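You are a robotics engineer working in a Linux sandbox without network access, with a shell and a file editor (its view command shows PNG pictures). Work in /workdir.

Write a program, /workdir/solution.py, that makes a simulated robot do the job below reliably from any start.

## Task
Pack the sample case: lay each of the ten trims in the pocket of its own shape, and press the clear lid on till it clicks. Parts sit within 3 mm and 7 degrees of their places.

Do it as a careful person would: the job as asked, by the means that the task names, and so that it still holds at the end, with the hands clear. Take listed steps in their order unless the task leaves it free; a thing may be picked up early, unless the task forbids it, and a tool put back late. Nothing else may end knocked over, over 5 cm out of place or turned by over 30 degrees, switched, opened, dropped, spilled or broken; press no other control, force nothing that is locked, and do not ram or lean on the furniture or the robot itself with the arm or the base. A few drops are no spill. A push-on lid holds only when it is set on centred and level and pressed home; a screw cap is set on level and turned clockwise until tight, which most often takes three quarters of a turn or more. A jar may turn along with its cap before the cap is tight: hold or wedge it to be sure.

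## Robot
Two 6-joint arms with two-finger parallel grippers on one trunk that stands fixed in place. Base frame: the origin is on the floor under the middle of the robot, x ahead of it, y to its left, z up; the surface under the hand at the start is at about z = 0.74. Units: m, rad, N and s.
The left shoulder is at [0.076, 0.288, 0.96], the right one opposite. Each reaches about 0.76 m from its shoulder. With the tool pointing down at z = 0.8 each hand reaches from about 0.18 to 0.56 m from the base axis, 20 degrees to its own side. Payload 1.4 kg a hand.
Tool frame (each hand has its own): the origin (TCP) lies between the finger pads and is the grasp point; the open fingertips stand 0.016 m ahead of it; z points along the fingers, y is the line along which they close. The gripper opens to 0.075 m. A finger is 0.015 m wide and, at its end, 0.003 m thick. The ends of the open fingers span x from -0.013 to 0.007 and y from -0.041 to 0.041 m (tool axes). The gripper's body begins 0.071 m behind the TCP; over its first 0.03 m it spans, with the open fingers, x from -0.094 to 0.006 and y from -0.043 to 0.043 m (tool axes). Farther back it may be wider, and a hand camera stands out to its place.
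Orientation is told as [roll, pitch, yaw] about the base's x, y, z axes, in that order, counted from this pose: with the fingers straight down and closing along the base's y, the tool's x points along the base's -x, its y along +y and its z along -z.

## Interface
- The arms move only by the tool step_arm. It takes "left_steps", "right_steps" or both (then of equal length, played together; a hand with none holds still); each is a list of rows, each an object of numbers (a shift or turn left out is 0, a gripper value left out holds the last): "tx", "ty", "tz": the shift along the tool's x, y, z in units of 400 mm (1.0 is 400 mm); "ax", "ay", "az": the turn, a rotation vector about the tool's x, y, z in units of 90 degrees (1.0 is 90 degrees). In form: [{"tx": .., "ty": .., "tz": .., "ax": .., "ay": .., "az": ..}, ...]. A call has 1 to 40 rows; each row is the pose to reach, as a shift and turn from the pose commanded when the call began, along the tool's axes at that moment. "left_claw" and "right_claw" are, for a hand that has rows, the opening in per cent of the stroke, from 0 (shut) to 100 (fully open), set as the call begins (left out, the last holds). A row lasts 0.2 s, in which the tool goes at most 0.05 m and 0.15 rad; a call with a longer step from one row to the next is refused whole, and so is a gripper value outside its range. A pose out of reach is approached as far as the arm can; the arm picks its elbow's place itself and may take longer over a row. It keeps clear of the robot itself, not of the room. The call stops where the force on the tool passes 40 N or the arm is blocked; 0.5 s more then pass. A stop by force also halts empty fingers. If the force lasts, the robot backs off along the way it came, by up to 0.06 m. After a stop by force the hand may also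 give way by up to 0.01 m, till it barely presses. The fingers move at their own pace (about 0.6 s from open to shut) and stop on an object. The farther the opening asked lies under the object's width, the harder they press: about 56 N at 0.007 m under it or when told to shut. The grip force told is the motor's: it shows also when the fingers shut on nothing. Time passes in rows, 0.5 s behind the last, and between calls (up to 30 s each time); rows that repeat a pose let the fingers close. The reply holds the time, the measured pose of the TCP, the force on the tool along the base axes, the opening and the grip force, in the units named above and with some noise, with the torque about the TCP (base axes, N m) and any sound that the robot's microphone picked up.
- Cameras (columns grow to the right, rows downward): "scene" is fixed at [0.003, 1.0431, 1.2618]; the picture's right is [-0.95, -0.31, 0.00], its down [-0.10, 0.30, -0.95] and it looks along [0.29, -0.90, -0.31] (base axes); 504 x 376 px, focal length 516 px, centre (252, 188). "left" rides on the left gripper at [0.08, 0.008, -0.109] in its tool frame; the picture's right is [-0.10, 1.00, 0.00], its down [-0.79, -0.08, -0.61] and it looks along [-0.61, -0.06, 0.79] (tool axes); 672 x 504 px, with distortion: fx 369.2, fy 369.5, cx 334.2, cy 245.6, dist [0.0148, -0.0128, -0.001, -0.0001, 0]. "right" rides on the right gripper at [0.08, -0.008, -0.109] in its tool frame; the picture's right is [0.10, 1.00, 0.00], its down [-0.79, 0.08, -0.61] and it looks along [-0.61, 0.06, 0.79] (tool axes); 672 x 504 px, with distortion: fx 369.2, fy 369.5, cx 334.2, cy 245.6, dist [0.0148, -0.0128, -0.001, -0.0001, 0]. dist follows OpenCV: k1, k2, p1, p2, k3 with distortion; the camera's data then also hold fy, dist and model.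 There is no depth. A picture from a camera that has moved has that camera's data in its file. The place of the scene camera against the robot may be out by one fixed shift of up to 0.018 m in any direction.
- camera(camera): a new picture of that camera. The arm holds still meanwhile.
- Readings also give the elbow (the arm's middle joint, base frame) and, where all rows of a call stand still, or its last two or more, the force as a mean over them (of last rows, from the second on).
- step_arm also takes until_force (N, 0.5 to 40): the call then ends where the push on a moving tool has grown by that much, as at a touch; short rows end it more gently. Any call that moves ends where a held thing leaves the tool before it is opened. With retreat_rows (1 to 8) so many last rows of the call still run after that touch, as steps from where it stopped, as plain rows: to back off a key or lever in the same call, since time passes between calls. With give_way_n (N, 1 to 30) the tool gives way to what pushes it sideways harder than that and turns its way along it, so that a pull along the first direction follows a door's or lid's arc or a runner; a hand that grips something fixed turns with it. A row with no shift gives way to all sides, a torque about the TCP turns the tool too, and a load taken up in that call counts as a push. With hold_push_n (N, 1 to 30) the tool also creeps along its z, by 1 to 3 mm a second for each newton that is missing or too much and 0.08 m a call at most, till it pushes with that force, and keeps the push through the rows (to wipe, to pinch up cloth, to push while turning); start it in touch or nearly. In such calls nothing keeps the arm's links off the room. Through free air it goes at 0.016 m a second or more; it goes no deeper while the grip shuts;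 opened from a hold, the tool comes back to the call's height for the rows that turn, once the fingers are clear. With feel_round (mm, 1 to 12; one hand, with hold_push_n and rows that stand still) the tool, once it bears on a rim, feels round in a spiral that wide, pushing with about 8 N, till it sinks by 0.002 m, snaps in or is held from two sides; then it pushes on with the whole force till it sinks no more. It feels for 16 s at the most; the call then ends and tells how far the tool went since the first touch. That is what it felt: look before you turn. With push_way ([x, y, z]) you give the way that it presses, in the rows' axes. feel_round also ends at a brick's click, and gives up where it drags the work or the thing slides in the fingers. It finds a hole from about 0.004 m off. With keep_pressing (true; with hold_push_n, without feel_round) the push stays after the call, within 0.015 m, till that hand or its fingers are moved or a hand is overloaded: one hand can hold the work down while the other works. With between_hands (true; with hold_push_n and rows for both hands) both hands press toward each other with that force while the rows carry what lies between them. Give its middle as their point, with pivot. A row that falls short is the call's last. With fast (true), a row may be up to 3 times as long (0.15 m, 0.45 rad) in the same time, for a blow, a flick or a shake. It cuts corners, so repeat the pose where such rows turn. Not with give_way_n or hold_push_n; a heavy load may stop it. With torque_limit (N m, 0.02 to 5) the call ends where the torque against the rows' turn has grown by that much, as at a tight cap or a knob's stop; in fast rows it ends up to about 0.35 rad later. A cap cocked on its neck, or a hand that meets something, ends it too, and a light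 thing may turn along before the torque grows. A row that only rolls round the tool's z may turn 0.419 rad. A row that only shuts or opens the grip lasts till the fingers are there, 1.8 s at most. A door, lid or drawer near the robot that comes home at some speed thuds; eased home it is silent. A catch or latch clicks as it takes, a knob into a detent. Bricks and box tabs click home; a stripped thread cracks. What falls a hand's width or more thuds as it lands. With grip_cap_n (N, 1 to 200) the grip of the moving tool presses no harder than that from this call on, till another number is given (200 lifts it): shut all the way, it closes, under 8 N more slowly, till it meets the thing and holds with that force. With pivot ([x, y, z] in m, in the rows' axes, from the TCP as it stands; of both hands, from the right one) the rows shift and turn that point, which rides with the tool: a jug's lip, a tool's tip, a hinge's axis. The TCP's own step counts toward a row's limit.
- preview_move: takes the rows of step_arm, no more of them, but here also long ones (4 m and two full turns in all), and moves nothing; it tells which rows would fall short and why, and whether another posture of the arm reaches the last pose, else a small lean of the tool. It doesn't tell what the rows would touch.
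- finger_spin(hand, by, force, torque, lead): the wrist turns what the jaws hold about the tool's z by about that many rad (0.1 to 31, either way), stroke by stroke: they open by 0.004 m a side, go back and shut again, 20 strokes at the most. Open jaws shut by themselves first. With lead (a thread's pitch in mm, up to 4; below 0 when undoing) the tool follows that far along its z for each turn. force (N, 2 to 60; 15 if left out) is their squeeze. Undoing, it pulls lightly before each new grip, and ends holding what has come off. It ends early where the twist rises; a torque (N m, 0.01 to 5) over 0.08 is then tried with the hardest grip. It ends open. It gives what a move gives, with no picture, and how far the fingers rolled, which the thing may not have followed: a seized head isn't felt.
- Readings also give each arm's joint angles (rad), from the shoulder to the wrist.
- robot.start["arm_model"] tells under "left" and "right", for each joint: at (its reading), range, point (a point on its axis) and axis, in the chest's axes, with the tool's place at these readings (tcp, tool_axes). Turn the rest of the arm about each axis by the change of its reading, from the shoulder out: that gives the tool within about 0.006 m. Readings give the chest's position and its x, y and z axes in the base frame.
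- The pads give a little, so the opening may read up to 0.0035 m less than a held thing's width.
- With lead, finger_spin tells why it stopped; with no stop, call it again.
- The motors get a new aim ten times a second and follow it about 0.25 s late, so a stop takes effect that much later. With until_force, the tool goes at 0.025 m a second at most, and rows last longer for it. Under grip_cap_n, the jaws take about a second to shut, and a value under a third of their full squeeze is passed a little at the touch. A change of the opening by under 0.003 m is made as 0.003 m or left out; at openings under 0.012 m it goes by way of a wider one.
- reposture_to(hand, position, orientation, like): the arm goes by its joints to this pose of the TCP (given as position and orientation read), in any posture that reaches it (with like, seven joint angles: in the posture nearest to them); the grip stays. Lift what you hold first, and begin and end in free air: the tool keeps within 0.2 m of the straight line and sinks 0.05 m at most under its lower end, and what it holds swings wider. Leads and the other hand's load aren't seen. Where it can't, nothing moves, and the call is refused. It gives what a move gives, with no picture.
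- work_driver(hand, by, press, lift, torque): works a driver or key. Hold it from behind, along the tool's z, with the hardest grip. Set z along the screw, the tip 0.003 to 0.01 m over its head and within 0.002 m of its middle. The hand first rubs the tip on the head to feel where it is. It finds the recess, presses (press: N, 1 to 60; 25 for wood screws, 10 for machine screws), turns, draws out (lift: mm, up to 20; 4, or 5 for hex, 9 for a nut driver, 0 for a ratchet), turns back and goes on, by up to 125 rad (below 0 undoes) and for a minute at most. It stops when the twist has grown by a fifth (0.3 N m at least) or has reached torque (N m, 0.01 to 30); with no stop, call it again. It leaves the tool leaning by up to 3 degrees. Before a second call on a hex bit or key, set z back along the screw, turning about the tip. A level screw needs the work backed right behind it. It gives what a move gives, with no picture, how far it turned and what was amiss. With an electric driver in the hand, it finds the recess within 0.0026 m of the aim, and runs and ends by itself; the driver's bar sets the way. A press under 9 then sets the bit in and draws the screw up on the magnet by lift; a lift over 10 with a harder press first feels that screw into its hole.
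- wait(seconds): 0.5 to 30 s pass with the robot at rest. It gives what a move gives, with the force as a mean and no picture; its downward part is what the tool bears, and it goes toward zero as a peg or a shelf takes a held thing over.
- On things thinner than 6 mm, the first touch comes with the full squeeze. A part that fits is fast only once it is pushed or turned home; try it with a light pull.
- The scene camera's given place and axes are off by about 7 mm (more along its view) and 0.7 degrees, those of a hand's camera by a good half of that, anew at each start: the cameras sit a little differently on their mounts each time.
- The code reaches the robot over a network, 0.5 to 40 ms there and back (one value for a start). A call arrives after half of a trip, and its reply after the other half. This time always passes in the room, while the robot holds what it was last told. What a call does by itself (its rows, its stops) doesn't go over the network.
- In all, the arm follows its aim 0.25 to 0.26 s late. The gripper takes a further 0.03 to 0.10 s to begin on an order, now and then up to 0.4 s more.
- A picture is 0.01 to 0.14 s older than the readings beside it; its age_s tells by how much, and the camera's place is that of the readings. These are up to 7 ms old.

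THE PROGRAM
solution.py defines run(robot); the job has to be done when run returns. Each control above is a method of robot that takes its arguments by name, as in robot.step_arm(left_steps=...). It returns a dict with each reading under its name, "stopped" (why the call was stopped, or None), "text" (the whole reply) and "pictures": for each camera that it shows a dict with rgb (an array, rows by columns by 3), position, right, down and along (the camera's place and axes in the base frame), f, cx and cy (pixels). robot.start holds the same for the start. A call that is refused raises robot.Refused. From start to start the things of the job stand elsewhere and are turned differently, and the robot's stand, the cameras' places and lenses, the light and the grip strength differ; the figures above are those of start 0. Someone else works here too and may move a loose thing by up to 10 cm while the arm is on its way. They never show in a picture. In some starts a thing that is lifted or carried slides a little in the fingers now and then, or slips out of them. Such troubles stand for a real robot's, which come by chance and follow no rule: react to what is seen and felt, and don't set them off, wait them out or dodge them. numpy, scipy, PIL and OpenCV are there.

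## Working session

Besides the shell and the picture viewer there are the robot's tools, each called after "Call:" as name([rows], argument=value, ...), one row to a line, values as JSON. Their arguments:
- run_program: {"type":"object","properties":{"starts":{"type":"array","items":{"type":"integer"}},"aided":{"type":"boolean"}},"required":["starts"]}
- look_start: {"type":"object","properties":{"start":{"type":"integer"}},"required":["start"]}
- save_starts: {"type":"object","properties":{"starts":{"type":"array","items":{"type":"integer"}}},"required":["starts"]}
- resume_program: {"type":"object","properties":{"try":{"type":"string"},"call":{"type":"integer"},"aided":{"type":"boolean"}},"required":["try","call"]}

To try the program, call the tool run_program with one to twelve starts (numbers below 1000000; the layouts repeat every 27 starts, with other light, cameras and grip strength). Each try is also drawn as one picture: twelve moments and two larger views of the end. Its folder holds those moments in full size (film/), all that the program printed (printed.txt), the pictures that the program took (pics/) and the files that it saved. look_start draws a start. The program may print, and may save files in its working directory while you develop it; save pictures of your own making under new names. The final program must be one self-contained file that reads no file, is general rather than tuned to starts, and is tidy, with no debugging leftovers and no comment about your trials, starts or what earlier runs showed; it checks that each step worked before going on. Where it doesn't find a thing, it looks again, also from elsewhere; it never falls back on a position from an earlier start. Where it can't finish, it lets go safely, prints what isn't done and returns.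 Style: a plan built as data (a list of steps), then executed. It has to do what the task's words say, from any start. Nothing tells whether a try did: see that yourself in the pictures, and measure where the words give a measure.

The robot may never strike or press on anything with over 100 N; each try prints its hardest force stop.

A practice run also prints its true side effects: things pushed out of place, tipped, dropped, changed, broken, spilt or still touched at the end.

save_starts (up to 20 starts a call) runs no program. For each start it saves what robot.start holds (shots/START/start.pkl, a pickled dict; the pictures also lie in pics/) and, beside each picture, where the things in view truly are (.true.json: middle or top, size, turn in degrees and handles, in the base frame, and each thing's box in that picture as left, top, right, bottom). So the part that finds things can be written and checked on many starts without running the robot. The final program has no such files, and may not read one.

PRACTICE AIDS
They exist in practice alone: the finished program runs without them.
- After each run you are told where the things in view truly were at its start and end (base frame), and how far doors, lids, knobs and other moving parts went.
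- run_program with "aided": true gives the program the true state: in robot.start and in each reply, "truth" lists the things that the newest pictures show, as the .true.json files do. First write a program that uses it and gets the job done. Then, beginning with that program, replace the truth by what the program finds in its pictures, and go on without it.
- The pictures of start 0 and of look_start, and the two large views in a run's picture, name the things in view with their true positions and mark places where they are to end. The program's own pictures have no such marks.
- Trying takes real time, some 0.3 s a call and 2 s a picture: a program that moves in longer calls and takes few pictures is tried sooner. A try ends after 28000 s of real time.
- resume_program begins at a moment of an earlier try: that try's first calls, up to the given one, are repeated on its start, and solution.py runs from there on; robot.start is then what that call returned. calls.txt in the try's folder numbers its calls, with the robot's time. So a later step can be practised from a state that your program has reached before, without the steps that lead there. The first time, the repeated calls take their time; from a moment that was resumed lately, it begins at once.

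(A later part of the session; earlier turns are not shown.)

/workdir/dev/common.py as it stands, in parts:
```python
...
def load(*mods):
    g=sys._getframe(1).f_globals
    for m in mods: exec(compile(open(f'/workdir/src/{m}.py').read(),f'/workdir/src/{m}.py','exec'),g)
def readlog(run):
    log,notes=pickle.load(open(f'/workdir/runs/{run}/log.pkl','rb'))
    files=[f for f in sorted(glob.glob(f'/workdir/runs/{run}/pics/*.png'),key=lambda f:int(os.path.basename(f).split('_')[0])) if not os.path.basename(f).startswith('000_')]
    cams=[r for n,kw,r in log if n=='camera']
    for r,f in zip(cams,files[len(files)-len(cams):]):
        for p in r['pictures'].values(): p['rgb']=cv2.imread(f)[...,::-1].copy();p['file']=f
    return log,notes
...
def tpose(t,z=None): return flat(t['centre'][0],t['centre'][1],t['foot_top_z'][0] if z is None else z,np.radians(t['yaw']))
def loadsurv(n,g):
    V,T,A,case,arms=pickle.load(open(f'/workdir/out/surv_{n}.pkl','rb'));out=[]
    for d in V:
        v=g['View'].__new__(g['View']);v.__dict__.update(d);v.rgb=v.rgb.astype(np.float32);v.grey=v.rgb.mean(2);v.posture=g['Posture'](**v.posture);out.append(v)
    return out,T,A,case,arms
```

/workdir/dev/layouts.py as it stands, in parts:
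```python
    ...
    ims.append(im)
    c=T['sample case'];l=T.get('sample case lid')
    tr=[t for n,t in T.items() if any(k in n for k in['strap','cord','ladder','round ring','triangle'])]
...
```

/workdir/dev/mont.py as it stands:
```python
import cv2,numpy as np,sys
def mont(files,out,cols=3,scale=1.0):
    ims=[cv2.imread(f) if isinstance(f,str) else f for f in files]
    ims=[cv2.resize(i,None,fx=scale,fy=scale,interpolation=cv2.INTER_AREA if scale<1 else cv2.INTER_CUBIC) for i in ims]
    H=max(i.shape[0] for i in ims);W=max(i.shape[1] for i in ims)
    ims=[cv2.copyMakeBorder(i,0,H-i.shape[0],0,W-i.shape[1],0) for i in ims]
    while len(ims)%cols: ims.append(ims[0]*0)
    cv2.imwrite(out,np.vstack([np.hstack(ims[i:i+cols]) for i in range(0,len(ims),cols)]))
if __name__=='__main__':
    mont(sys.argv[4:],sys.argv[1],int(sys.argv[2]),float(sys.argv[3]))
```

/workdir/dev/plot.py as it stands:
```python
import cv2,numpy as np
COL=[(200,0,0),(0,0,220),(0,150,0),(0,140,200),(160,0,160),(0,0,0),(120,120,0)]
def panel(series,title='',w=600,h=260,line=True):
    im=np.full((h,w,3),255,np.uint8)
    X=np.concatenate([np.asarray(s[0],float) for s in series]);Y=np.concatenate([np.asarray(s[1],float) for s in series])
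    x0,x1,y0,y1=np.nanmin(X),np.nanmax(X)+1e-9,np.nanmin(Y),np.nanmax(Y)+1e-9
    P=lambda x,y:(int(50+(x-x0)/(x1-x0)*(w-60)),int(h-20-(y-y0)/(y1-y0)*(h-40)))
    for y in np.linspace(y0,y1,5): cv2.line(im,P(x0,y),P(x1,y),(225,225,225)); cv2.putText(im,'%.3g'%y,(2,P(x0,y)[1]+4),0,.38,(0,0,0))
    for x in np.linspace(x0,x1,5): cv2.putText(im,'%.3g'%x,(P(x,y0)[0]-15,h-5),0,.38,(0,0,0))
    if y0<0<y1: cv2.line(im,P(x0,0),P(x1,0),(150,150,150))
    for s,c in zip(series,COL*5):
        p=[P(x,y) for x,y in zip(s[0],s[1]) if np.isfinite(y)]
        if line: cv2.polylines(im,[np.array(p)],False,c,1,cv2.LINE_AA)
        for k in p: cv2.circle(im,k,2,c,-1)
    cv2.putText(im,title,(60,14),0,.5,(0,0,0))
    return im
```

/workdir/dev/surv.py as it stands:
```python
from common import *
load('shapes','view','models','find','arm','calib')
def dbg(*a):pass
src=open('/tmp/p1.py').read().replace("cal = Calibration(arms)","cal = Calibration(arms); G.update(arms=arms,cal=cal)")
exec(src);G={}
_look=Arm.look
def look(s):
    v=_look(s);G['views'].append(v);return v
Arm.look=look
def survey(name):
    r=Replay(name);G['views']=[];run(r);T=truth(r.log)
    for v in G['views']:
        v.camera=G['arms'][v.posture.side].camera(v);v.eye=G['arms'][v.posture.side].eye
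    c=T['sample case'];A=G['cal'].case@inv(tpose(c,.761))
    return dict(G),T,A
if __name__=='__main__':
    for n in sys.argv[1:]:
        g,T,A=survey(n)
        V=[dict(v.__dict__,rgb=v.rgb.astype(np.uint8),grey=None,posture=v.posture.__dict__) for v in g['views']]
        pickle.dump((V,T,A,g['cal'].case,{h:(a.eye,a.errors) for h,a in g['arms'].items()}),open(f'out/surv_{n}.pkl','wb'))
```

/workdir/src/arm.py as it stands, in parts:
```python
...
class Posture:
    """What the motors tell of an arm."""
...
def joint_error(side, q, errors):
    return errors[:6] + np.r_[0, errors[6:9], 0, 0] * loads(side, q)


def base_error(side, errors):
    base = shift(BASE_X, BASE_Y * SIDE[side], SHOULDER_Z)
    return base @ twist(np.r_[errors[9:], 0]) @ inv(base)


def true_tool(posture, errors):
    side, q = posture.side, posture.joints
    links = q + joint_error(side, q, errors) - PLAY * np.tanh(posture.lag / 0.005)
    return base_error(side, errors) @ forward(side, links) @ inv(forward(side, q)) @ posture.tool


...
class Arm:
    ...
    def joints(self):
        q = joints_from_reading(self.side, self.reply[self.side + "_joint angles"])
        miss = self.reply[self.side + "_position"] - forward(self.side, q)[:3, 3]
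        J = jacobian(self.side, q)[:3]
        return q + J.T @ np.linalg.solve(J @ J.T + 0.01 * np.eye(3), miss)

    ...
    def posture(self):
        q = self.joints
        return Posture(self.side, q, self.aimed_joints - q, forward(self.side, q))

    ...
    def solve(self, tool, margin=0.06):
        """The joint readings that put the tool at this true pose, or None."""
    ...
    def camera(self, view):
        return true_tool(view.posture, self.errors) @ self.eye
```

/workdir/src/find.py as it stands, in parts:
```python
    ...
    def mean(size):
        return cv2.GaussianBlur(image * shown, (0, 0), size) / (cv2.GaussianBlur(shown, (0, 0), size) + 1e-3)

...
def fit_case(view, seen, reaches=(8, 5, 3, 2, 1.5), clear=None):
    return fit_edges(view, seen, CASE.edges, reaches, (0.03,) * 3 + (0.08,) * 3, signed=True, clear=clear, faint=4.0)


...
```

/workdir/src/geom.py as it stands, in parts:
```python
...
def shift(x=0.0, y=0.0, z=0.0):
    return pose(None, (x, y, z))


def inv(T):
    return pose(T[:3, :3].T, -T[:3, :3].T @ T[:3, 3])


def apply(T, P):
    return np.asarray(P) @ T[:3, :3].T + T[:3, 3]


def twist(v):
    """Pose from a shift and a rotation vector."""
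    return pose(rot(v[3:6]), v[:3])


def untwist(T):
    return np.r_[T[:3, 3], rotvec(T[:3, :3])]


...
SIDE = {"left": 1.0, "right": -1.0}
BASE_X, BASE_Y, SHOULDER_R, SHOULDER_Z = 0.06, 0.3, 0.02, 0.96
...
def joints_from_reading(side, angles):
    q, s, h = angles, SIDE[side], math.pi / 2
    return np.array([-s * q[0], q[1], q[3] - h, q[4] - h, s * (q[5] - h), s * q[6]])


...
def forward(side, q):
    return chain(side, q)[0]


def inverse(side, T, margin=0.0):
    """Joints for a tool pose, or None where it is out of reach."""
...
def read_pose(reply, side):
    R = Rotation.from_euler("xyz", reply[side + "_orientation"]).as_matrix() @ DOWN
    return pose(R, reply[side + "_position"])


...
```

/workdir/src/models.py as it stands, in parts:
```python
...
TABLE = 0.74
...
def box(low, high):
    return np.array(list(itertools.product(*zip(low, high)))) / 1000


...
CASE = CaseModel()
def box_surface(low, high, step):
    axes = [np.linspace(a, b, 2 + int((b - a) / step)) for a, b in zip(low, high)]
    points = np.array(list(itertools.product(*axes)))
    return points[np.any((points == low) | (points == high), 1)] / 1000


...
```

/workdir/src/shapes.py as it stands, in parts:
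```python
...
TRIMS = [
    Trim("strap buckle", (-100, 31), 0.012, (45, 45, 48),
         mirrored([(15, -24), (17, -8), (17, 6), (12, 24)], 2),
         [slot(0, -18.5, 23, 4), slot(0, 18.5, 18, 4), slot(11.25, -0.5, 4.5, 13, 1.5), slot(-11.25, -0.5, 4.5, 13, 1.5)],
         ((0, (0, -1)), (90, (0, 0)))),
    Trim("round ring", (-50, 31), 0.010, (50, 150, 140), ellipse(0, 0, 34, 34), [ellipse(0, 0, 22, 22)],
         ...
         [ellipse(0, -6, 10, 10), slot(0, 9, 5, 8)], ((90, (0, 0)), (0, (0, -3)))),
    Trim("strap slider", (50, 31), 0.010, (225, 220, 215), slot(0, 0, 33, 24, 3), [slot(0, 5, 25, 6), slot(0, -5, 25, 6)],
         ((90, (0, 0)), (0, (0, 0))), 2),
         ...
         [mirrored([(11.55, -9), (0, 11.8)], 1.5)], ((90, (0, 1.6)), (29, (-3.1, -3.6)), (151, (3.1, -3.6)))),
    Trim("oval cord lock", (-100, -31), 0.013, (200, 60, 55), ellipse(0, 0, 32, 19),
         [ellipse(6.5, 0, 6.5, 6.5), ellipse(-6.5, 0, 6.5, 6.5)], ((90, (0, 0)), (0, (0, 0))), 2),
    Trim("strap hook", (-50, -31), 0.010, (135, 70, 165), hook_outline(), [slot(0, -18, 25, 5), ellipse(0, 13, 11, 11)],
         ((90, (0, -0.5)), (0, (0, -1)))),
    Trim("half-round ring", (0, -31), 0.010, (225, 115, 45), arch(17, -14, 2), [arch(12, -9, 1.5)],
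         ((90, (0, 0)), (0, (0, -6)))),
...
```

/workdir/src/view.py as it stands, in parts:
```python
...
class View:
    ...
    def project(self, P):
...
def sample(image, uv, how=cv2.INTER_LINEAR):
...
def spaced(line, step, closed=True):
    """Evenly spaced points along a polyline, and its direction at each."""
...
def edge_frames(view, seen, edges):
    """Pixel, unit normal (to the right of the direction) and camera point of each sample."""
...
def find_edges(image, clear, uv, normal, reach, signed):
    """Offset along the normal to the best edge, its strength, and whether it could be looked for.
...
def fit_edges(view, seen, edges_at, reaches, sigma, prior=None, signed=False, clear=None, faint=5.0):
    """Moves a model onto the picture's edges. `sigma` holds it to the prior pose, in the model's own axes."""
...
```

View /workdir/out/m.png

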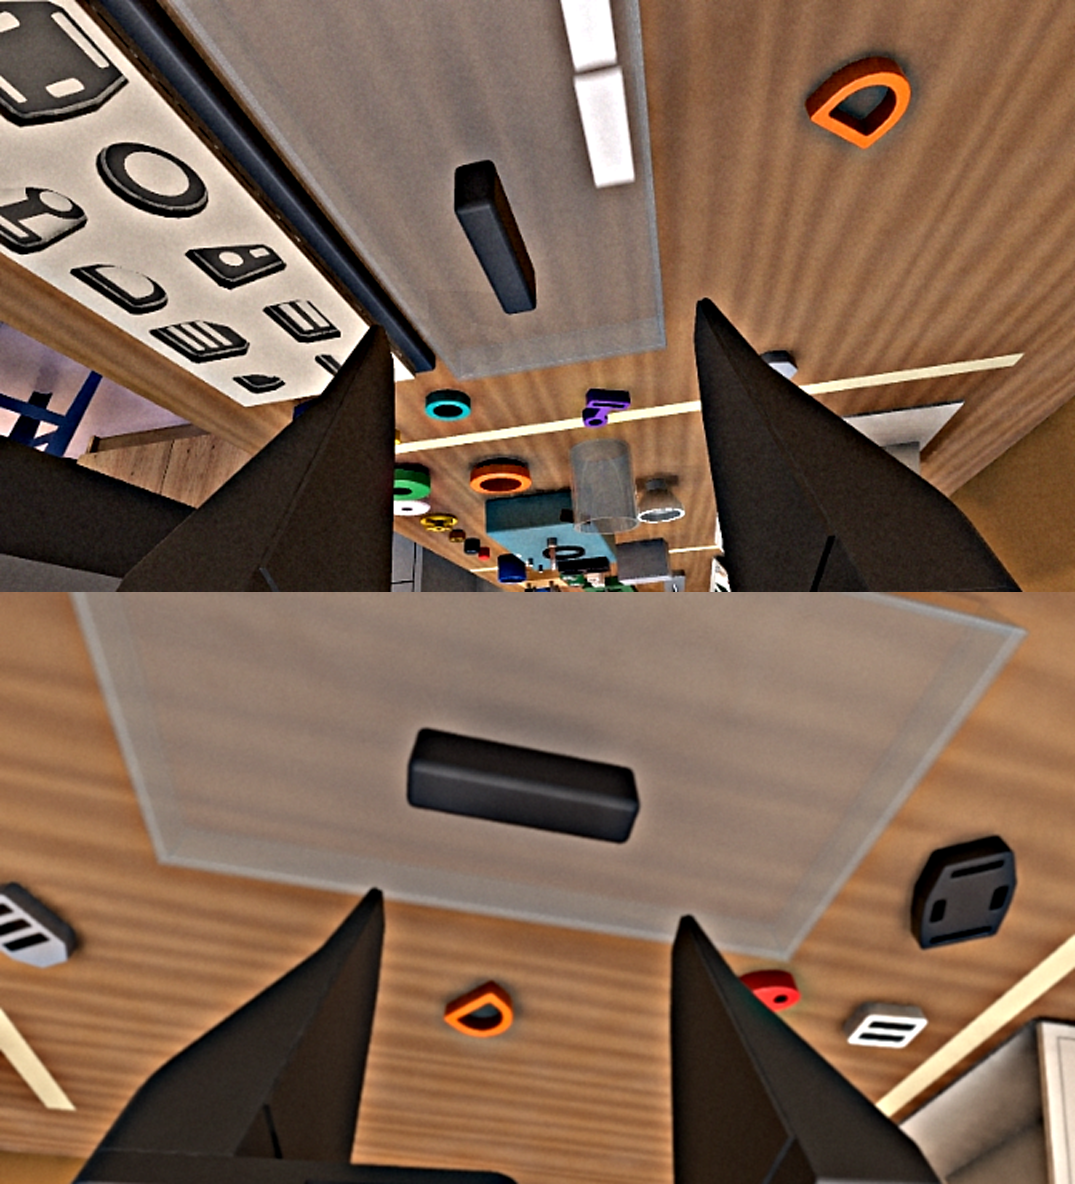

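```bash
cd /workdir && cat >> src/models.py <<'E'


class BoxModel:
    """A box with rounded edges, known by its outline against the background."""

    def __init__(self, low, high, radius, step):
        self.low, self.high = np.array(low) / 1000, np.array(high) / 1000
        self.radius, self.step = radius / 1000, step / 1000
        self.corners = box(np.add(low, radius), np.subtract(high, radius))
        self.surface = box_surface(low, high, 4 * step)

    def edges(self, seen):
        eye, P = inv(seen)[:3, 3], self.corners
        way = P.mean(0) - eye
        across = np.linalg.svd(way[None])[2][1:]
        across[1] = np.cross(way / np.linalg.norm(way), across[0])
        rays = P - eye
        plane = (rays @ across.T) / np.maximum(rays @ way, 1e-4)[:, None]
        order = cv2.convexHull(plane.astype(np.float32), clockwise=True, returnPoints=False)[:, 0]
        parts = []
        for a, b in zip(P[order], np.roll(P[order], -1, 0)):
            points, along = spaced([a, b], self.step, closed=False)
            out = np.cross(a - eye, b - a)
            parts.append(np.c_[points + self.radius * out / np.linalg.norm(out), along])
        return np.vstack(parts)
E
cat > dev/t2.py <<'E'
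from common import *
load('shapes','view','models','find','arm','calib')
from scipy.optimize import least_squares
items=[]
for n in (0,6,4,22,16,11):
    V,T,A,case,arms=loadsurv('010_start%d'%n,globals())
    for v in V:
        seen=inv(v.camera)@A@tpose(T['sample case lid'],TABLE)
        if seen[2,3]>.1 and np.linalg.norm(seen[:3,3])<.36:
            uv=v.project(apply(seen,box((-33,-9,24),(33,9,48))))
            if sample(v.clear,uv,0).all(): items.append([v,seen,seen,n])
print(len(items))
def models(x): return BoxModel((-x[0]/2,-x[1]/2,x[2]),(x[0]/2,x[1]/2,x[3]),x[4],1.5),BoxModel((-129,-66,x[6]),(129,66,x[5]),0.0,4)
x=np.array([60,14,24,48,2.5,24,0.])
for it in range(8):
    H,Lm=models(x);N=np.zeros((7,7));b=np.zeros(7);sh=[]
    for item in items:
        v,seen,s0,n=item
        if it==0: seen=fit_edges(v,seen,H.edges,(14,8,4),(.005,.005,.001,.003,.003,.01),signed=True).seen
        both=lambda s:np.r_[H.edges(s),Lm.edges(s)]
        f=fit_edges(v,seen,both,(5,3,2) if it<3 else (2,1.5),(.008,.008,.002,.004,.004,.02),prior=s0,faint=3);item[1]=f.seen;sh.append(f.share)
        E=both(f.seen);uv,nn,P=edge_frames(v,f.seen,E);o,s,vis=find_edges(v.rgb,v.clear,uv,nn,3 if it<4 else 2,False);w=(vis&(s>3))/(1+(o/(1.5 if it<4 else .6))**2)**2
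        nf=nn*v.focal/P[:,2:];pull=np.c_[nf,-(nf*P[:,:2]).sum(1)/P[:,2]]@f.seen[:3,:3];J=np.c_[pull,np.cross(E[:,:3],pull)]
        D=[]
        for k in range(7):
            H2,L2=models(x+np.eye(7)[k]*1e-3);E2=np.r_[H2.edges(f.seen),L2.edges(f.seen)]
            D.append(((E2[:,:3]-E[:,:3])*pull).sum(1)/1e-3 if E2.shape==E.shape else np.zeros(len(E)))
        D=np.clip(np.array(D).T,-5,5);K=np.c_[D,J];M=K.T@(K*w[:,None])+np.diag(np.r_[np.zeros(7),4/np.square((.008,.008,.002,.004,.004,.02))]);g=K.T@(w*o);g[7:]-=4/np.square((.008,.008,.002,.004,.004,.02))*untwist(inv(s0)@f.seen)
        S=M[:7,7:]@np.linalg.inv(M[7:,7:]);N+=M[:7,:7]-S@M[7:,:7];b+=g[:7]-S@g[7:]
    N[6,6]+=1e6
    x=x+np.linalg.solve(N+np.eye(7),b);print(np.round(x,2),np.round(np.median(sh),2),np.min(sh))
print(np.sqrt(np.diag(np.linalg.inv(N+np.eye(7)))))
e=np.array([untwist(inv(s0)@s) for v,s,s0,n in items]);print(e.mean(0)*1e3,e.std(0)*1e3)
E
python dev/t2.py
```

```text
42
[59.6  14.   24.76 47.33  0.68 23.48  0.  ] 0.62 0.2191780821917808
[60.8  15.23 24.45 47.75  2.29 23.31  0.  ] 0.7 0.2145922746781116
[61.7  15.67 24.37 48.01  2.96 23.34  0.  ] 0.76 0.24
[62.35 15.79 24.36 48.14  3.16 23.38  0.  ] 0.77 0.25339366515837103
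[62.54 15.75 24.3  48.07  3.09 23.37  0.  ] 0.78 0.26244343891402716
[62.71 15.74 24.28 48.05  3.05 23.36  0.  ] 0.78 0.26244343891402716
[62.85 15.73 24.27 48.04  3.04 23.36  0.  ] 0.78 0.2669683257918552
[62.96 15.73 24.27 48.04  3.04 23.36  0.  ] 0.78 0.26244343891402716
[0.17  0.105 0.139 0.133 0.259 0.099 0.001]
[ 0.136  0.145 -0.105 -0.933  0.294  3.197] [2.719 2.093 1.115 3.223 2.996 6.954]
```

```bash
cd /workdir && sed -i 's/^x=np.array.*/x=np.array([64,16,24,48,3,24,1.])/; s/BoxModel((-129,-66,x\[6\]),(129,66,x\[5\]),0.0,4)/BoxModel((-129,-66,0),(129,66,x[5]),x[6],4)/; s/^    N\[6,6\]+=1e6//' dev/t2.py && cat >> dev/t2.py <<'E'
print(np.round(sh,2))
v,seen,s0,n=items[int(np.argmin(sh))];v2,seen2,_,_=items[3];ims=[]
for v,seen in ((v,seen),(v2,seen2)):
    im=cv2.resize(v.rgb[...,::-1].astype(np.uint8),None,fx=1.5,fy=1.5)
    for u in v.project(apply(seen,both(seen)[:,:3])): cv2.circle(im,tuple(int(a*1.5+.5) for a in u),1,(0,255,0),-1)
    ims.append(im[:560])
mont(ims,'out/m.png',1)
E
python dev/t2.py
```

```text
42
[65.91 15.82 23.76 48.    3.3  23.83  1.  ] 0.76 0.22972972972972974
[67.38 15.7  23.74 47.68  3.02 23.6   1.  ] 0.83 0.23214285714285715
[68.64 15.67 23.68 47.68  3.04 23.52  1.  ] 0.84 0.21238938053097345
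[69.24 15.63 23.76 47.7   2.98 23.55  1.  ] 0.89 0.25
[69.33 15.63 23.97 47.81  2.94 23.68  1.  ] 0.89 0.24347826086956523
[69.39 15.64 24.12 47.93  2.94 23.8   1.  ] 0.9 0.24347826086956523
[69.43 15.66 24.21 48.03  2.97 23.88  1.  ] 0.91 0.2391304347826087
[69.48 15.67 24.25 48.08  3.01 23.91  1.  ] 0.92 0.2391304347826087
[0.099 0.088 0.115 0.108 0.201 0.088 1.   ]
[ 0.002  0.65  -0.532 -0.408 -0.56   2.113] [1.581 2.116 1.136 2.788 2.217 6.433]
[0.91 0.95 0.9  0.89 0.24 0.88 0.69 0.88 0.89 0.99 0.99 0.99 1.   1.   0.98 1.   0.85 0.63 0.67 0.68 0.89 0.9  0.67 0.93 0.98 1.   0.92 0.99 0.89 1.   0.86 0.89 0.99 0.92 0.91 1.   1.   0.99 0.99
 1.   0.74 0.79]
```

View /workdir/out/m.png

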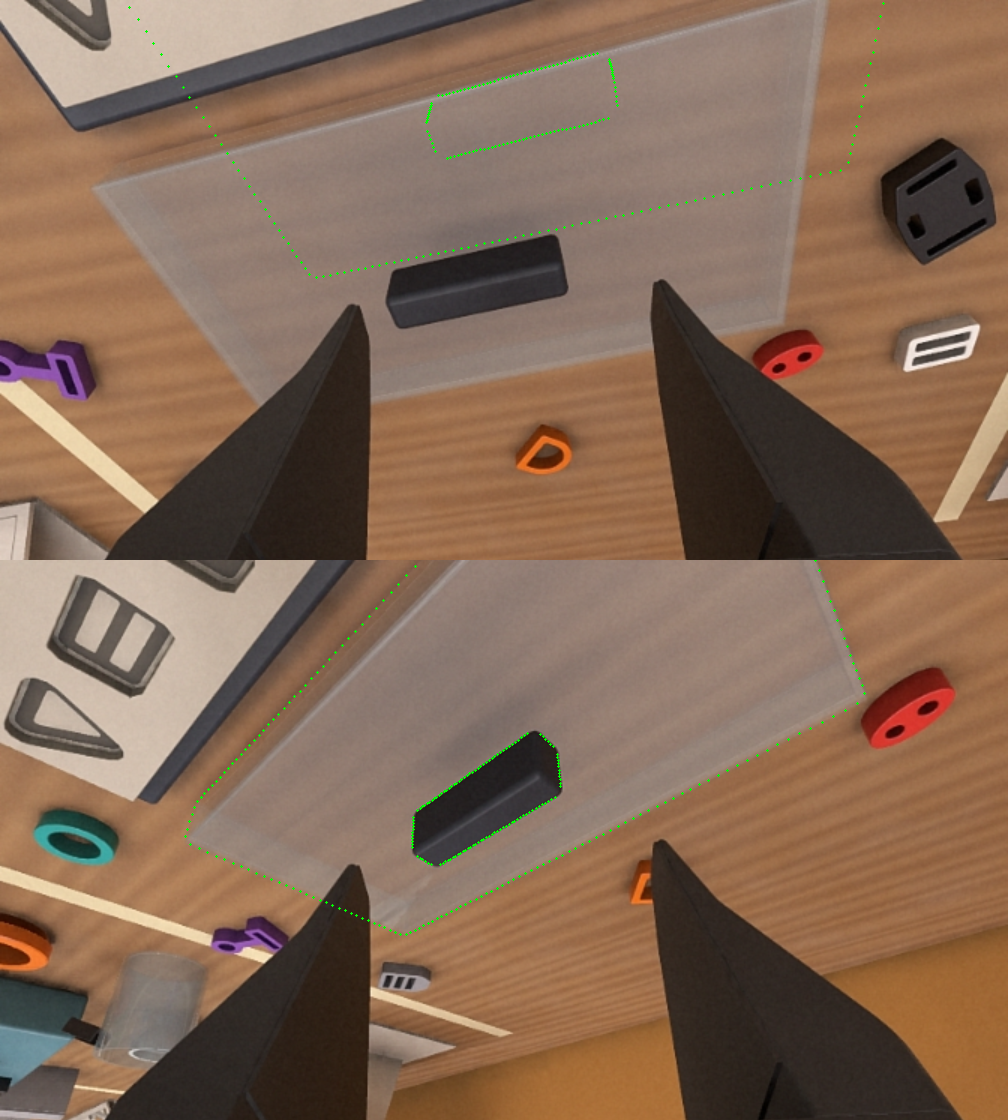

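```bash
cd /workdir && cat > dev/t3.py <<'E'
from common import *
load('shapes','view','models','find','arm','calib')
V,T,A,case,arms=loadsurv('010_start0',globals())
log,_=readlog('010_start0');k=0
for i,(n,kw,r) in enumerate(log):
    if n=='step_arm':last=r;lk=kw
    if n=='camera':
        h=kw['camera'];p=r['pictures'][h];v=V[k]
        if 12<=k<=16 or k>27:
            f=fit_case(v,inv(v.camera)@case)
            print(k,h,os.path.basename(p['file']),p['age_s'],np.round(untwist(inv(read_pose(last,h))@v.posture.tool)*1e3,1),np.round(v.posture.lag*1e3),round(f.share,2),f.count,last['stopped'],last['text'].split('\n')[0][:80])
        k+=1
E
python dev/t3.py; sed -i 's/^print(np.round(sh,2))/print([(it[3],[i for i,w in enumerate(loadsurv("010_start%d"%it[3],globals())[0]) if np.allclose(w.camera,it[0].camera)]) for it,s in zip(items,sh) if s<.7])/' dev/t2.py; python dev/t2.py | tail -1
```

```text
12 left 033_left.png 0.049 [ 0.7 -0.2  0.   0.7  1.1  0.2] [ -8. -26.   5. -10.  15.  15.] 0.98 1622 None time: 40.2
13 left 036_left.png 0.035 [-0.2  1.   0.4  0.3 -0.6  0.4] [  5.  22.  -5. -12. -19. -13.] 0.99 1208 None time: 46.3
14 left 038_left.png 0.026 [-0.   0.3  0.1  0.6  0.  -0.1] [ -8. -34.  16. -19.  13.  18.] 0.95 370 None time: 49.8
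15 left 041_left.png 0.02 [ 0.1 -0.2 -0.3  1.9 -0.5 -0.5] [ -9.  35. -41.  67.  14.  16.] 0.0 0 None time: 52.6
16 right 045_right.png 0.045 [ 0.1  0.1  0.2  0.9 -1.5  0.1] [  7. -15.  14.   4.  -2.  17.] 1.0 198 None time: 59.6
28 right 074_right.png 0.051 [ 0.1  0.7  0.3  0.8  0.1 -0.5] [  9.  19. -14.  11. -15.  10.] 0.94 1494 None time: 88.8
29 right 077_right.png 0.037 [-0.1  0.2  0.1  0.5 -1.1 -0.7] [ -9.  25. -25.  -6. -17. -11.] 1.0 20 None time: 94.9
30 right 079_right.png 0.031 [ 0.   0.1  0.1 -0.5 -1.3  0.6] [ -7.  -1.  33. -10.  11.  13.] 0.0 0 None time: 97.6
31 right 082_right.png 0.052 [ 0.3  0.6 -0.2  1.2 -0.3  0.1] [ -7. -35.   7.  -8.  15.  14.] 0.94 1186 None time: 102.0
[(0, [15]), (0, [29]), (4, [13]), (4, [14]), (4, [15]), (4, [30])]
```

```bash
cd /workdir && ls runs/010_start0/pics/ | grep png | tr '\n' ' '; sed -n 26,36p runs/010_start0/calls.txt; cat > dev/t3.py <<'E'
from common import *
load('shapes','view','models','find','arm','calib')
V,T,A,case,arms=loadsurv('010_start0',globals())
log,_=readlog('010_start0');k=0
for i,(n,kw,r) in enumerate(log):
    if n=='step_arm':last=r;lk=kw
    if n=='camera':
        h=kw['camera'];p=r['pictures'][h];v=V[k]
        if k in(14,15):
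            j=json.load(open(p['file'].replace('.png','.json')));print(k,p['position'],j.get('position'),v.camera[:3,3],v.posture.joints,last[h+'_joint angles'],[ (t['centre'],t['yaw']) for t in r['truth'] if 'lid' in t['name']])
        k+=1
print(T['sample case lid'],A)
E
python dev/t3.py
```

```text
000_left.png 000_right.png 000_scene.png 004_left.png 006_left.png 008_left.png 011_left.png 013_left.png 015_left.png 018_left.png 020_left.png 023_left.png 025_left.png 028_left.png 030_left.png 033_left.png 036_left.png 038_left.png 041_left.png 045_right.png 047_right.png 049_right.png 052_right.png 054_right.png 056_right.png 059_right.png 061_right.png 064_right.png 066_right.png 069_right.png 071_right.png 074_right.png 077_right.png 079_right.png 082_right.png 26 40.2 s step_arm
27 40.2 s camera
28 46.3 s step_arm
29 46.3 s camera
30 49.8 s step_arm
31 49.8 s camera
32 52.6 s step_arm
33 52.6 s camera
34 57.1 s step_arm
35 59.6 s step_arm
36 59.6 s camera
14 [0.343 0.093 0.928] [0.3432, 0.0928, 0.9276] [0.35  0.105 0.928] [-0.631  0.548  0.027 -1.08  -0.037  0.045] [0.632, 0.548, 0.0, 1.597, 0.49, 1.534, 0.045] [([0.602, 0.2, 0.745], -86.0), ([0.484, -0.016, 0.764], -90.0)]
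15 [ 0.366 -0.006  0.987] [0.366, -0.0061, 0.9873] [0.373 0.007 0.988] [-0.651  1.059 -1.044 -0.299  0.036  0.56 ] [0.651, 1.059, 0.0, 0.527, 1.272, 1.607, 0.56] [([0.602, 0.2, 0.745], -86.0), ([0.484, -0.016, 0.764], -90.0)]
{'name': 'sample case lid', 'centre': [0.484, -0.016, 0.764], 'size': [0.258, 0.132, 0.048], 'yaw': -90.0, 'tilt': 0, 'foot_top_z': [0.74, 0.788]} [[ 1.     0.003  0.    -0.009]
 [-0.003  1.     0.     0.003]
 [ 0.     0.     1.     0.   ]
 [ 0.     0.     0.     1.   ]]
```

```bash
cd /workdir && cat > dev/t3.py <<'E'
from common import *
load('shapes','view','models','find','arm','calib')
V,T,A,case,arms=loadsurv('010_start0',globals())
v=V[15];im=v.rgb[...,::-1].astype(np.uint8).copy()
P=np.vstack([apply(case,CASE.top[:,:3])]+[apply(A@tpose(T[t.name]),t.model.top[:,:3]) for t in TRIMS]+[apply(A@tpose(T['sample case lid']),box_surface((-35,-8,24),(35,8,48),4))])
for u in v.project(apply(inv(v.camera),P)): cv2.circle(im,tuple(int(a) for a in u),0,(0,255,0),-1)
cv2.imwrite('out/m.png',im);print(v.camera,v.eye)
E
python dev/t3.py
```

```text
[[ 0.239  0.637  0.733  0.373]
 [ 0.971 -0.138 -0.197  0.007]
 [-0.024  0.759 -0.651  0.988]
 [ 0.     0.     0.     1.   ]] [[-0.091 -0.787 -0.611  0.077]
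 [ 0.996 -0.072 -0.056  0.006]
 [ 0.    -0.613  0.79  -0.108]
 [ 0.     0.     0.     1.   ]]
```

View /workdir/out/m.png

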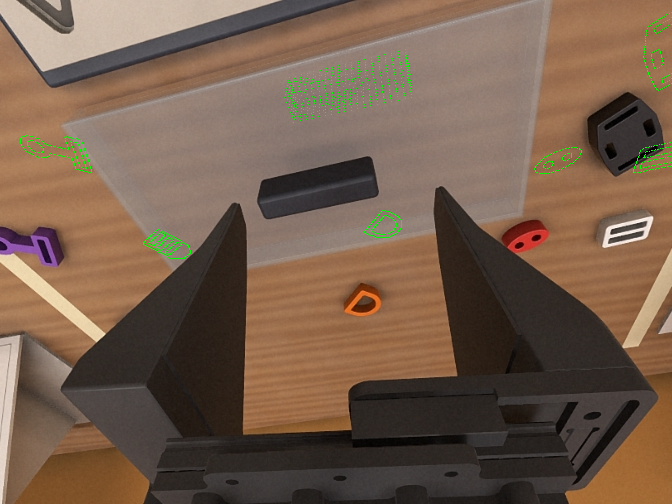

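```bash
cd /workdir && cat > dev/t3.py <<'E'
from common import *
load('shapes','view','models','find','arm','calib')
V,T,A,case,arms=loadsurv('010_start0',globals())
v=V[15]
obs={'half-round ring':(364,303),'oval cord lock':(526,240),'strap buckle':(626,140),'strap slider':(628,231)}
P=[apply(A@tpose(T[k]),(0,0,[t.height for t in TRIMS if t.name==k][0])) for k in obs]+[apply(A@tpose(T['sample case lid']),(0,0,.036)),apply(A@tpose(T['strap hook']),(0,-.018,.01))];uv=list(obs.values())+[(318,187),(45,248)]
from scipy.optimize import least_squares
f=least_squares(lambda x:(v.project(apply(inv(v.camera@twist(x)),np.array(P)))-uv).ravel(),np.zeros(6));print(f.x,f.fun)
tool=v.camera@twist(f.x)@inv(v.eye);print(tool[:3,3],(v.camera@inv(v.eye))[:3,3])
print(inverse('left',inv(base_error('left',arms['left'][1]))@tool,-1),v.posture.joints+joint_error('left',v.posture.joints,arms['left'][1]))
log,_=readlog('010_start0');aim=read_pose(log[0][2],'left')
for i,(n,kw,r) in enumerate(log):
    if n=='step_arm' and 'left_steps' in kw:
        s=kw['left_steps'][-1];aim=aim@twist(np.array([s[k] for k in('tx','ty','tz','ax','ay','az')])*np.repeat((.4,np.pi/2),3))
        if i>27:print(i,inverse('left',aim,-1),joints_from_reading('left',r['left_joint angles']),r['left_contact_force'],r['left_torque'])
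print(json.load(open('runs/010_start0/pics/041_left.json')))
E
python dev/t3.py
```

```text
[ 0.008 -0.032  0.002  0.117  0.038  0.036] [ 0.597  0.145  0.868 -0.234  1.652 -0.632 -2.693  1.158 -0.968 -0.674  0.517  0.601]
[0.44  0.003 0.862] [ 0.467 -0.017  0.898]
[-0.652  1.008 -0.774 -0.286  0.054  0.502] [-0.654  1.07  -1.037 -0.21   0.054  0.499]
28 [-0.441  0.909 -0.653 -0.475 -0.453 -1.21 ] [-0.445  0.887 -0.648 -0.464 -0.435 -1.197] [-6.2, 2.3, -1.1] [0.01, 0.0, 0.01]
30 [-0.64   0.514  0.043 -1.1   -0.024  0.063] [-0.632  0.548  0.026 -1.081 -0.037  0.045] [2.9, -2.3, -0.7] [0.03, 0.08, -0.05]
32 [-0.66   1.095 -1.085 -0.232  0.05   0.576] [-0.651  1.059 -1.044 -0.299  0.036  0.56 ] [-5.1, 5.1, -1.5] [-0.11, -0.11, -0.05]
34 [ 0.727  0.022  0.379 -0.501 -0.003 -0.027] [ 0.719  0.049  0.361 -0.477  0.017 -0.005] [2.8, 1.7, 1.6] [-0.01, 0.01, 0.06]
{'position': [0.366, -0.0061, 0.9873], 'right': [0.193, 0.9767, -0.0936], 'down': [0.6013, -0.0424, 0.7979], 'along': [0.7754, -0.2103, -0.5955], 'f': 369.2, 'cx': 334.2, 'cy': 245.6, 'fy': 369.5, 'dist': [0.0148, -0.0128, -0.001, -0.0001, 0], 'model': 'radial', 'age_s': 0.02}
```

```bash
cd /workdir && cat > dev/t3.py <<'E'
from common import *
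load('shapes','view','models','find','arm','calib')
H=BoxModel((-35,-8,24),(35,8,48),3,1.5)
rows=[]
for n in (0,6,4,22,16,11,7,24):
    V,T,A,case,arms=loadsurv('010_start%d'%n,globals())
    log,_=readlog('010_start%d'%n);aim={h:read_pose(log[0][2],h) for h in SIDE};lags=[]
    for nm,kw,r in log:
        for h in SIDE:
            if nm=='step_arm' and h+'_steps' in kw:
                s=kw[h+'_steps'][-1];aim[h]=aim[h]@twist(np.array([s[k] for k in('tx','ty','tz','ax','ay','az')])*np.repeat((.4,np.pi/2),3));lag=inverse(h,aim[h],-1)-joints_from_reading(h,r[h+'_joint angles'])
        if nm=='camera':lags.append(lag)
    things=[(case,CASE)]+[(A@tpose(T[t.name]),t.model) for t in TRIMS if t.name in T]+[(A@tpose(T['sample case lid']),H)]
    for i,v in enumerate(V):
        q=v.posture.joints
        if q[2]>-.5 and abs(lags[i]).max()<.045: continue
        T0=v.camera@inv(v.eye)
        def edges(seen):
            out=[]
            for P,m in things:
                P=inv(T0)@P;e=m.edges(seen@P);out.append(np.c_[apply(P,e[:,:3]),e[:,3:]@P[:3,:3].T])
            return np.vstack(out)
        f=fit_edges(v,inv(v.eye),edges,(8,5,3,2,1.5),(.01,)*3+(.03,)*3)
        print(n,i,np.round(q,2),np.round(lags[i]*1e3),'%.2f'%f.share,f.count,np.round(untwist(v.eye@f.seen)*1e3))
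E
python dev/t3.py
```

```text
0 11 [-0.88  0.85 -0.57 -0.24 -0.04  0.04] [ -7.  22. -21.  17.  17.  15.] 0.94 1687 [ 0.  0.  0.  1.  2. -1.]
0 13 [-0.45  0.89 -0.65 -0.46 -0.43 -1.2 ] [  4.  22.  -5. -11. -19. -13.] 0.91 2030 [-0.  2.  1.  1. -1.  0.]
0 15 [-0.65  1.06 -1.04 -0.3   0.04  0.56] [ -9.  36. -41.  67.  14.  16.] 0.05 75 [  3.  -6.   2. -18. -25. -14.]
0 30 [ 0.56  1.23 -1.16 -0.21 -0.04 -0.46] [ -7.  -1.  33. -10.  11.  13.] 0.66 896 [ 2. -1.  1.  2.  8.  0.]
0 31 [ 0.37  0.91 -0.58 -0.4   0.46  1.3 ] [ -6. -35.   7.  -8.  15.  14.] 0.82 1795 [ 0.  0.  1. -2.  0. -1.]
6 13 [-0.28  0.98 -0.66 -0.29 -0.41 -1.83] [  4.  18. -11.  12. -17. -15.] 0.79 1805 [-0.  1.  2.  5. -2. -2.]
6 15 [-0.53  0.96 -0.64 -0.3   0.43  1.85] [ -6.  31. -28.  18.  12.  16.] 0.80 584 [ 0.  0.  1.  1. -8. -4.]
6 28 [ 1.09  0.8  -0.52 -0.29  0.19  1.72] [  3.  21. -14.   3. -11.  12.] 0.85 1748 [-0.  0.  0.  1.  1. -1.]
6 29 [ 0.81  1.21 -1.1  -0.54 -0.18 -0.52] [ -3.  39. -21.   3. -15. -11.] 0.79 606 [-2. -2.  1.  4.  7. -2.]
6 31 [ 0.7   1.25 -1.15 -0.52  0.25  0.48] [-4.  9. -1. -3. 16. 10.] 0.83 731 [-1. -2.  1. -2.  4. -1.]
4 13 [-0.53  1.14 -0.92 -0.58 -0.22 -0.5 ] [  6.  37. -44.  -2. -12. -13.] 0.65 757 [ 1.  2.  1.  3. -2. -4.]
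4 15 [-0.63  1.15 -0.94 -0.57  0.21  0.49] [ -8.  23. -29.  -3.  16.  14.] 0.72 674 [-1.  2.  0. -4.  3. -5.]
4 24 [ 0.73  0.92 -0.68 -0.19  0.16 -1.52] [ -4.  12.  -4.   4.  15. -18.] 0.84 2115 [ 0.  1.  0. -0. -3. -1.]
4 28 [ 1.01  0.9  -0.66 -0.2  -0.1   1.57] [  3.  21. -10.   7. -16.  11.] 0.91 1534 [ 1.  0. -1.  1.  3. -0.]
4 29 [ 0.55  0.95 -0.6  -0.7  -0.2  -0.49] [ -3.  23.  16. -18. -11. -12.] 0.73 838 [-1. -0.  1.  3.  1. -6.]
4 31 [ 0.44  0.96 -0.55 -0.71  0.25  0.51] [ -5.  14. -31. -12.  11.  12.] 0.80 1081 [ 0. -1. -0.  3.  3. -2.]
22 13 [-0.73  0.97 -0.76 -0.65 -0.    0.06] [  9.  30. -29. -11. -14. -12.] 0.78 935 [ 1.  2.  1. -0. -1. -4.]
22 23 [ 0.85  0.85 -0.57 -0.21 -0.05  0.43] [ -7.  24. -17.  11.  15.  20.] 0.76 1488 [ 1.  1.  0.  6.  1. -0.]
22 27 [ 0.35  1.04 -0.8  -0.29 -0.12 -1.64] [ -5.  20.  -4.   6. -13. -16.] 0.37 438 [-1.  2.  2.  7.  6. 10.]
22 29 [ 0.39  1.05 -0.82 -0.29  0.15  1.7 ] [-7. 11.  6.  1. 15. 14.] 0.59 860 [-1. -4.  1.  0.  4. -7.]
16 13 [-0.22  1.01 -0.69 -0.23 -0.48 -1.87] [ -8.  25. -17.   8. -12. -12.] 0.72 1344 [-2.  0.  1.  3. -0.  0.]
16 15 [-0.48  1.   -0.68 -0.24  0.35  1.81] [ -7.  34. -34.  20.  17.  14.] 0.68 884 [-1.  1.  1. -3. -0.  1.]
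16 25 [ 1.08  0.83 -0.82 -0.22  0.03  0.01] [  6.  30. -25.  19.   8.   4.] 0.87 2108 [-0. -0. -0. -1.  0.  1.]
16 27 [ 0.81  0.86 -0.74 -0.25  0.46  1.36] [ -5.  25. -18.  10.  17.  14.] 0.91 1969 [ 0.  0.  0.  3. -0. -1.]
16 28 [ 0.85  1.02 -0.88 -0.56 -0.2  -0.51] [  6.  21.  -8.  -9. -11. -15.] 0.81 1304 [-1. -2. -0.  2.  5. -1.]
16 29 [ 0.76  0.93 -0.61 -0.77  0.02  0.01] [ -3. -31.  -2.  -5.  12.  13.] 0.74 1061 [ 1. -3. -0.  1.  3.  2.]
16 30 [ 0.67  1.01 -0.85 -0.59  0.27  0.56] [ -4.  28. -31.  18.  13.  12.] 0.85 1588 [ 1. -1. -1.  2.  2. -1.]
11 8 [-0.68  0.86 -0.61 -0.25 -0.14 -1.7 ] [  2.  23. -18.  13. -13. -14.] 0.93 1659 [-1.  0. -0. -1. -4. -1.]
11 12 [-0.75  0.84 -0.58 -0.27  0.16  1.74] [  0.  38. -45.  27. -16.  18.] 0.87 1924 [ 0. -0.  0. -6. -2. -3.]
7 8 [-0.87  0.87 -0.6  -0.24  0.13 -1.53] [ -9.  28. -30.  15.  17. -14.] 0.85 1837 [  1.  -1.   0.   3. -12.   4.]
7 12 [-0.6   0.87 -0.59 -0.25 -0.13  1.56] [  6.  35. -40.  27. -18.   7.] 0.95 1914 [-0. -1. -0. -4.  2.  1.]
7 24 [ 0.81  0.87 -0.6  -0.23 -0.09  0.93] [  3.  31. -36.  19. -15.  13.] 0.86 1699 [-0. -0.  0. -5.  5. -2.]
24 21 [ 1.15  0.87 -0.75 -0.23 -0.39 -1.32] [ -3.  27. -22.   9. -20.  -9.] 0.82 3143 [ 1. -0. -1. -6.  0. -6.]
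24 23 [ 0.87  1.11 -1.08 -0.21  0.02  0.03] [ -3.  24. -17.  17.  11.  13.] 0.87 2207 [ 0. -1.  0. -3. -2. -1.]
24 25 [ 0.58  0.88 -0.76 -0.23  0.45  1.39] [ -6.  25. -23.  18.  16.  15.] 0.85 2612 [-0. -0.  0.  0. -2. -2.]
```

```bash
cd /workdir && ls runs/009_start0/pics/*left.png | tail -2; f=$(ls runs/009_start0/pics/*left.png | tail -1); cat ${f%.png}.json; echo; python dev/mont.py out/m.png 3 .6 $f runs/010_start0/pics/041_left.png runs/010_start0/pics/038_left.png; python - <<'E'
import sys;sys.path.append('dev')
from common import *
log,_=readlog('010_start0');print(len(log[32][1]['left_steps']));print(log[32][2]['text'][:700])
E
```

```text
runs/009_start0/pics/038_left.png
runs/009_start0/pics/041_left.png
{"position": [0.3626, -0.004, 0.9872], "right": [0.1927, 0.9778, -0.0826], "down": [0.6159, -0.0549, 0.7859], "along": [0.7639, -0.2023, -0.6128], "f": 369.2, "cx": 334.2, "cy": 245.6, "fy": 369.5, "dist": [0.0148, -0.0128, -0.001, -0.0001, 0], "model": "radial", "age_s": 0.041}
11
time: 52.6
left_position: [0.4691, -0.0338, 0.9035]
left_orientation: [-0.122, -0.258, -0.07]
left_contact_force: [-5.1, 5.1, -1.5]
left_mean force: [-4.8, 4.42, -1.36]
left_torque: [-0.11, -0.11, -0.05]
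left_width: 0.0749
left_grasp_force: 0.0
left_joint angles: [0.651, 1.059, 0.0, 0.527, 1.272, 1.607, 0.56]
left_elbow: [0.2591, 0.148, 1.089]
right_position: [0.247, -0.4689, 0.9368]
right_orientation: [-0.005, -0.08, -0.709]
right_contact_force: [1.0, -0.5, 0.4]
right_mean force: [1.29, -0.93, 0.33]
right_torque: [0.04, 0.05, -0.03]
right_width: 0.0749
right_grasp_force: 0.1
right_joint angles: [-0.728, 0.03, 0.0, 1.957, 1.073, 1.574, -0.019]
right_elbow: [0.0808, -0.319, 1.224]
left joints
```

View /workdir/out/m.png

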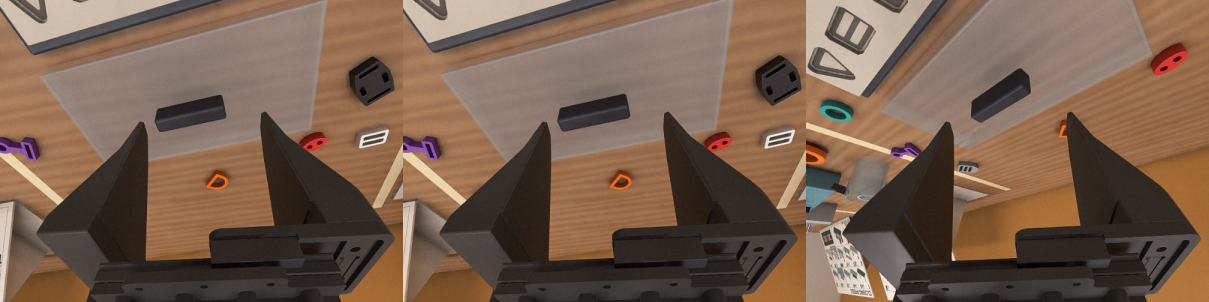

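```bash
cd /workdir
cat > dev/t3.py <<'E'
from common import *
load('shapes','view','models','find','arm','calib')
for n in (0,6,4,22,16,11,7,24):
    V,T,A,case,arms=loadsurv('010_start%d'%n,globals());st=readlog('010_start%d'%n)[0][0][2]
    for h in SIDE:
        e=arms[h][1];d=[];
        for v in V:
            if v.posture.side==h:
                d.append((inv(A)@true_tool(v.posture,e))[:3,3]-v.posture.tool[:3,3])
        q=joints_from_reading(h,st[h+'_joint angles']);P=Posture(h,q,np.zeros(6),forward(h,q))
        B=untwist(inv(shift(BASE_X,BASE_Y*SIDE[h],.96))@inv(A)@base_error(h,e)@shift(BASE_X,BASE_Y*SIDE[h],.96))
        print(n,h[0],np.round(e[:6]*1e3),'base',np.round(B*1e3),'mean',np.round(np.mean(d,0)*1e3),'sd',np.round(np.std(d,0)*1e3),'start',np.round(((inv(A)@true_tool(P,e))[:3,3]-P.tool[:3,3])*1e3),round(q[0],2))
E
python dev/t3.py
```

```text
0 l [ -2.  -2.   1.  85.  18. -61.] base [ 21.  -5.  -4.  -4. -15.   3.] mean [ 5. 10. -4.] sd [5. 8. 4.] start [ 5. 13.  0.] -0.61
0 r [  6.   2.  -2. -17. -29. -20.] base [ -3.   0.  -1.  -2. -19.   3.] mean [ 1. -0.  0.] sd [1. 2. 2.] start [ 1. -1.  1.] 0.21
6 l [  1.  -0.  -1.  64. -10.  -9.] base [16.  1. -1.  1. -7.  3.] mean [ 2.  7. -3.] sd [3. 6. 3.] start [0. 3. 1.] -0.17
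6 r [  1.  -7.   2.  10. -17.  29.] base [  4.   2.  -0.  -8. -14.   3.] mean [ 1. -3. -2.] sd [2. 1. 3.] start [ 1. -3. -1.] 0.74
4 l [  1. -10.  -3. -27.  -1.   8.] base [-8. -1.  1.  2. -5.  5.] mean [-2. -0.  2.] sd [1. 2. 1.] start [-2. -1.  1.] -0.34
4 r [  1.  -2. -11. -59. -14.  -9.] base [-16.  -2.   1.  -7. -10.   5.] mean [-2.  4.  2.] sd [2. 6. 3.] start [-2. -9.  3.] -0.47
22 l [ -4.  -8.  -4.  -7.   8. -50.] base [-4. -5. -0.  7. -8. 10.] mean [-1.  0.  1.] sd [2. 2. 1.] start [-4.  1.  3.] 0.49
22 r [  1.  -1.  12.  34. -14. -32.] base [ 16.  -2.   0.  -0. -13.  10.] mean [ 3. -5. -3.] sd [2. 5. 2.] start [ 3. -3. -0.] 0.2
16 l [-9. -2. -4. 24. 63. 29.] base [  7.  -2.  -1.  -3. -10. -10.] mean [ 2.  3. -0.] sd [3. 2. 2.] start [1. 3. 1.] -0.17
16 r [ 10.  -2.   1.  19. -20. -31.] base [  4.  -1.  -1.  -8. -14. -10.] mean [ 1. -7. -3.] sd [3. 3. 3.] start [ 1. -6. -2.] 0.61
11 l [  7.   4.  -1.   3. -12. -23.] base [  1.  -0.  -0.   2. -18.  -1.] mean [-0.  2. -1.] sd [1. 1. 1.] start [-1.  1. -0.] -0.54
11 r [ -5.   3.  -8. -14.   1. 120.] base [ -3.   7.   0.  -1. -13.  -1.] mean [2. 2. 0.] sd [3. 4. 1.] start [2. 1. 1.] 0.35
7 l [ -2.   5.  -2. -53. -11. -12.] base [-11.   3.   2.   5. -15.   1.] mean [-2. -2.  1.] sd [2. 5. 2.] start [-0.  7.  1.] 0.49
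7 r [  0.  -3.  -4.  29. -10.   7.] base [ 7.  1. -0. -6. -6.  1.] mean [ 1. -3. -1.] sd [2. 3. 2.] start [ 0. -3.  0.] 0.36
24 l [  2.  -3.  -1.  11. -23.  12.] base [ 2. -0.  0.  3. -7. 10.] mean [-1.  2.  0.] sd [1. 2. 1.] start [-1. -0.  1.] -0.19
24 r [ -1.  -2.  -1.  -0. -11. -35.] base [  3.  -2.  -1.  -8. -18.  10.] mean [ 1. -1. -1.] sd [1. 1. 3.] start [ 1. -0. -2.] 0.74
```

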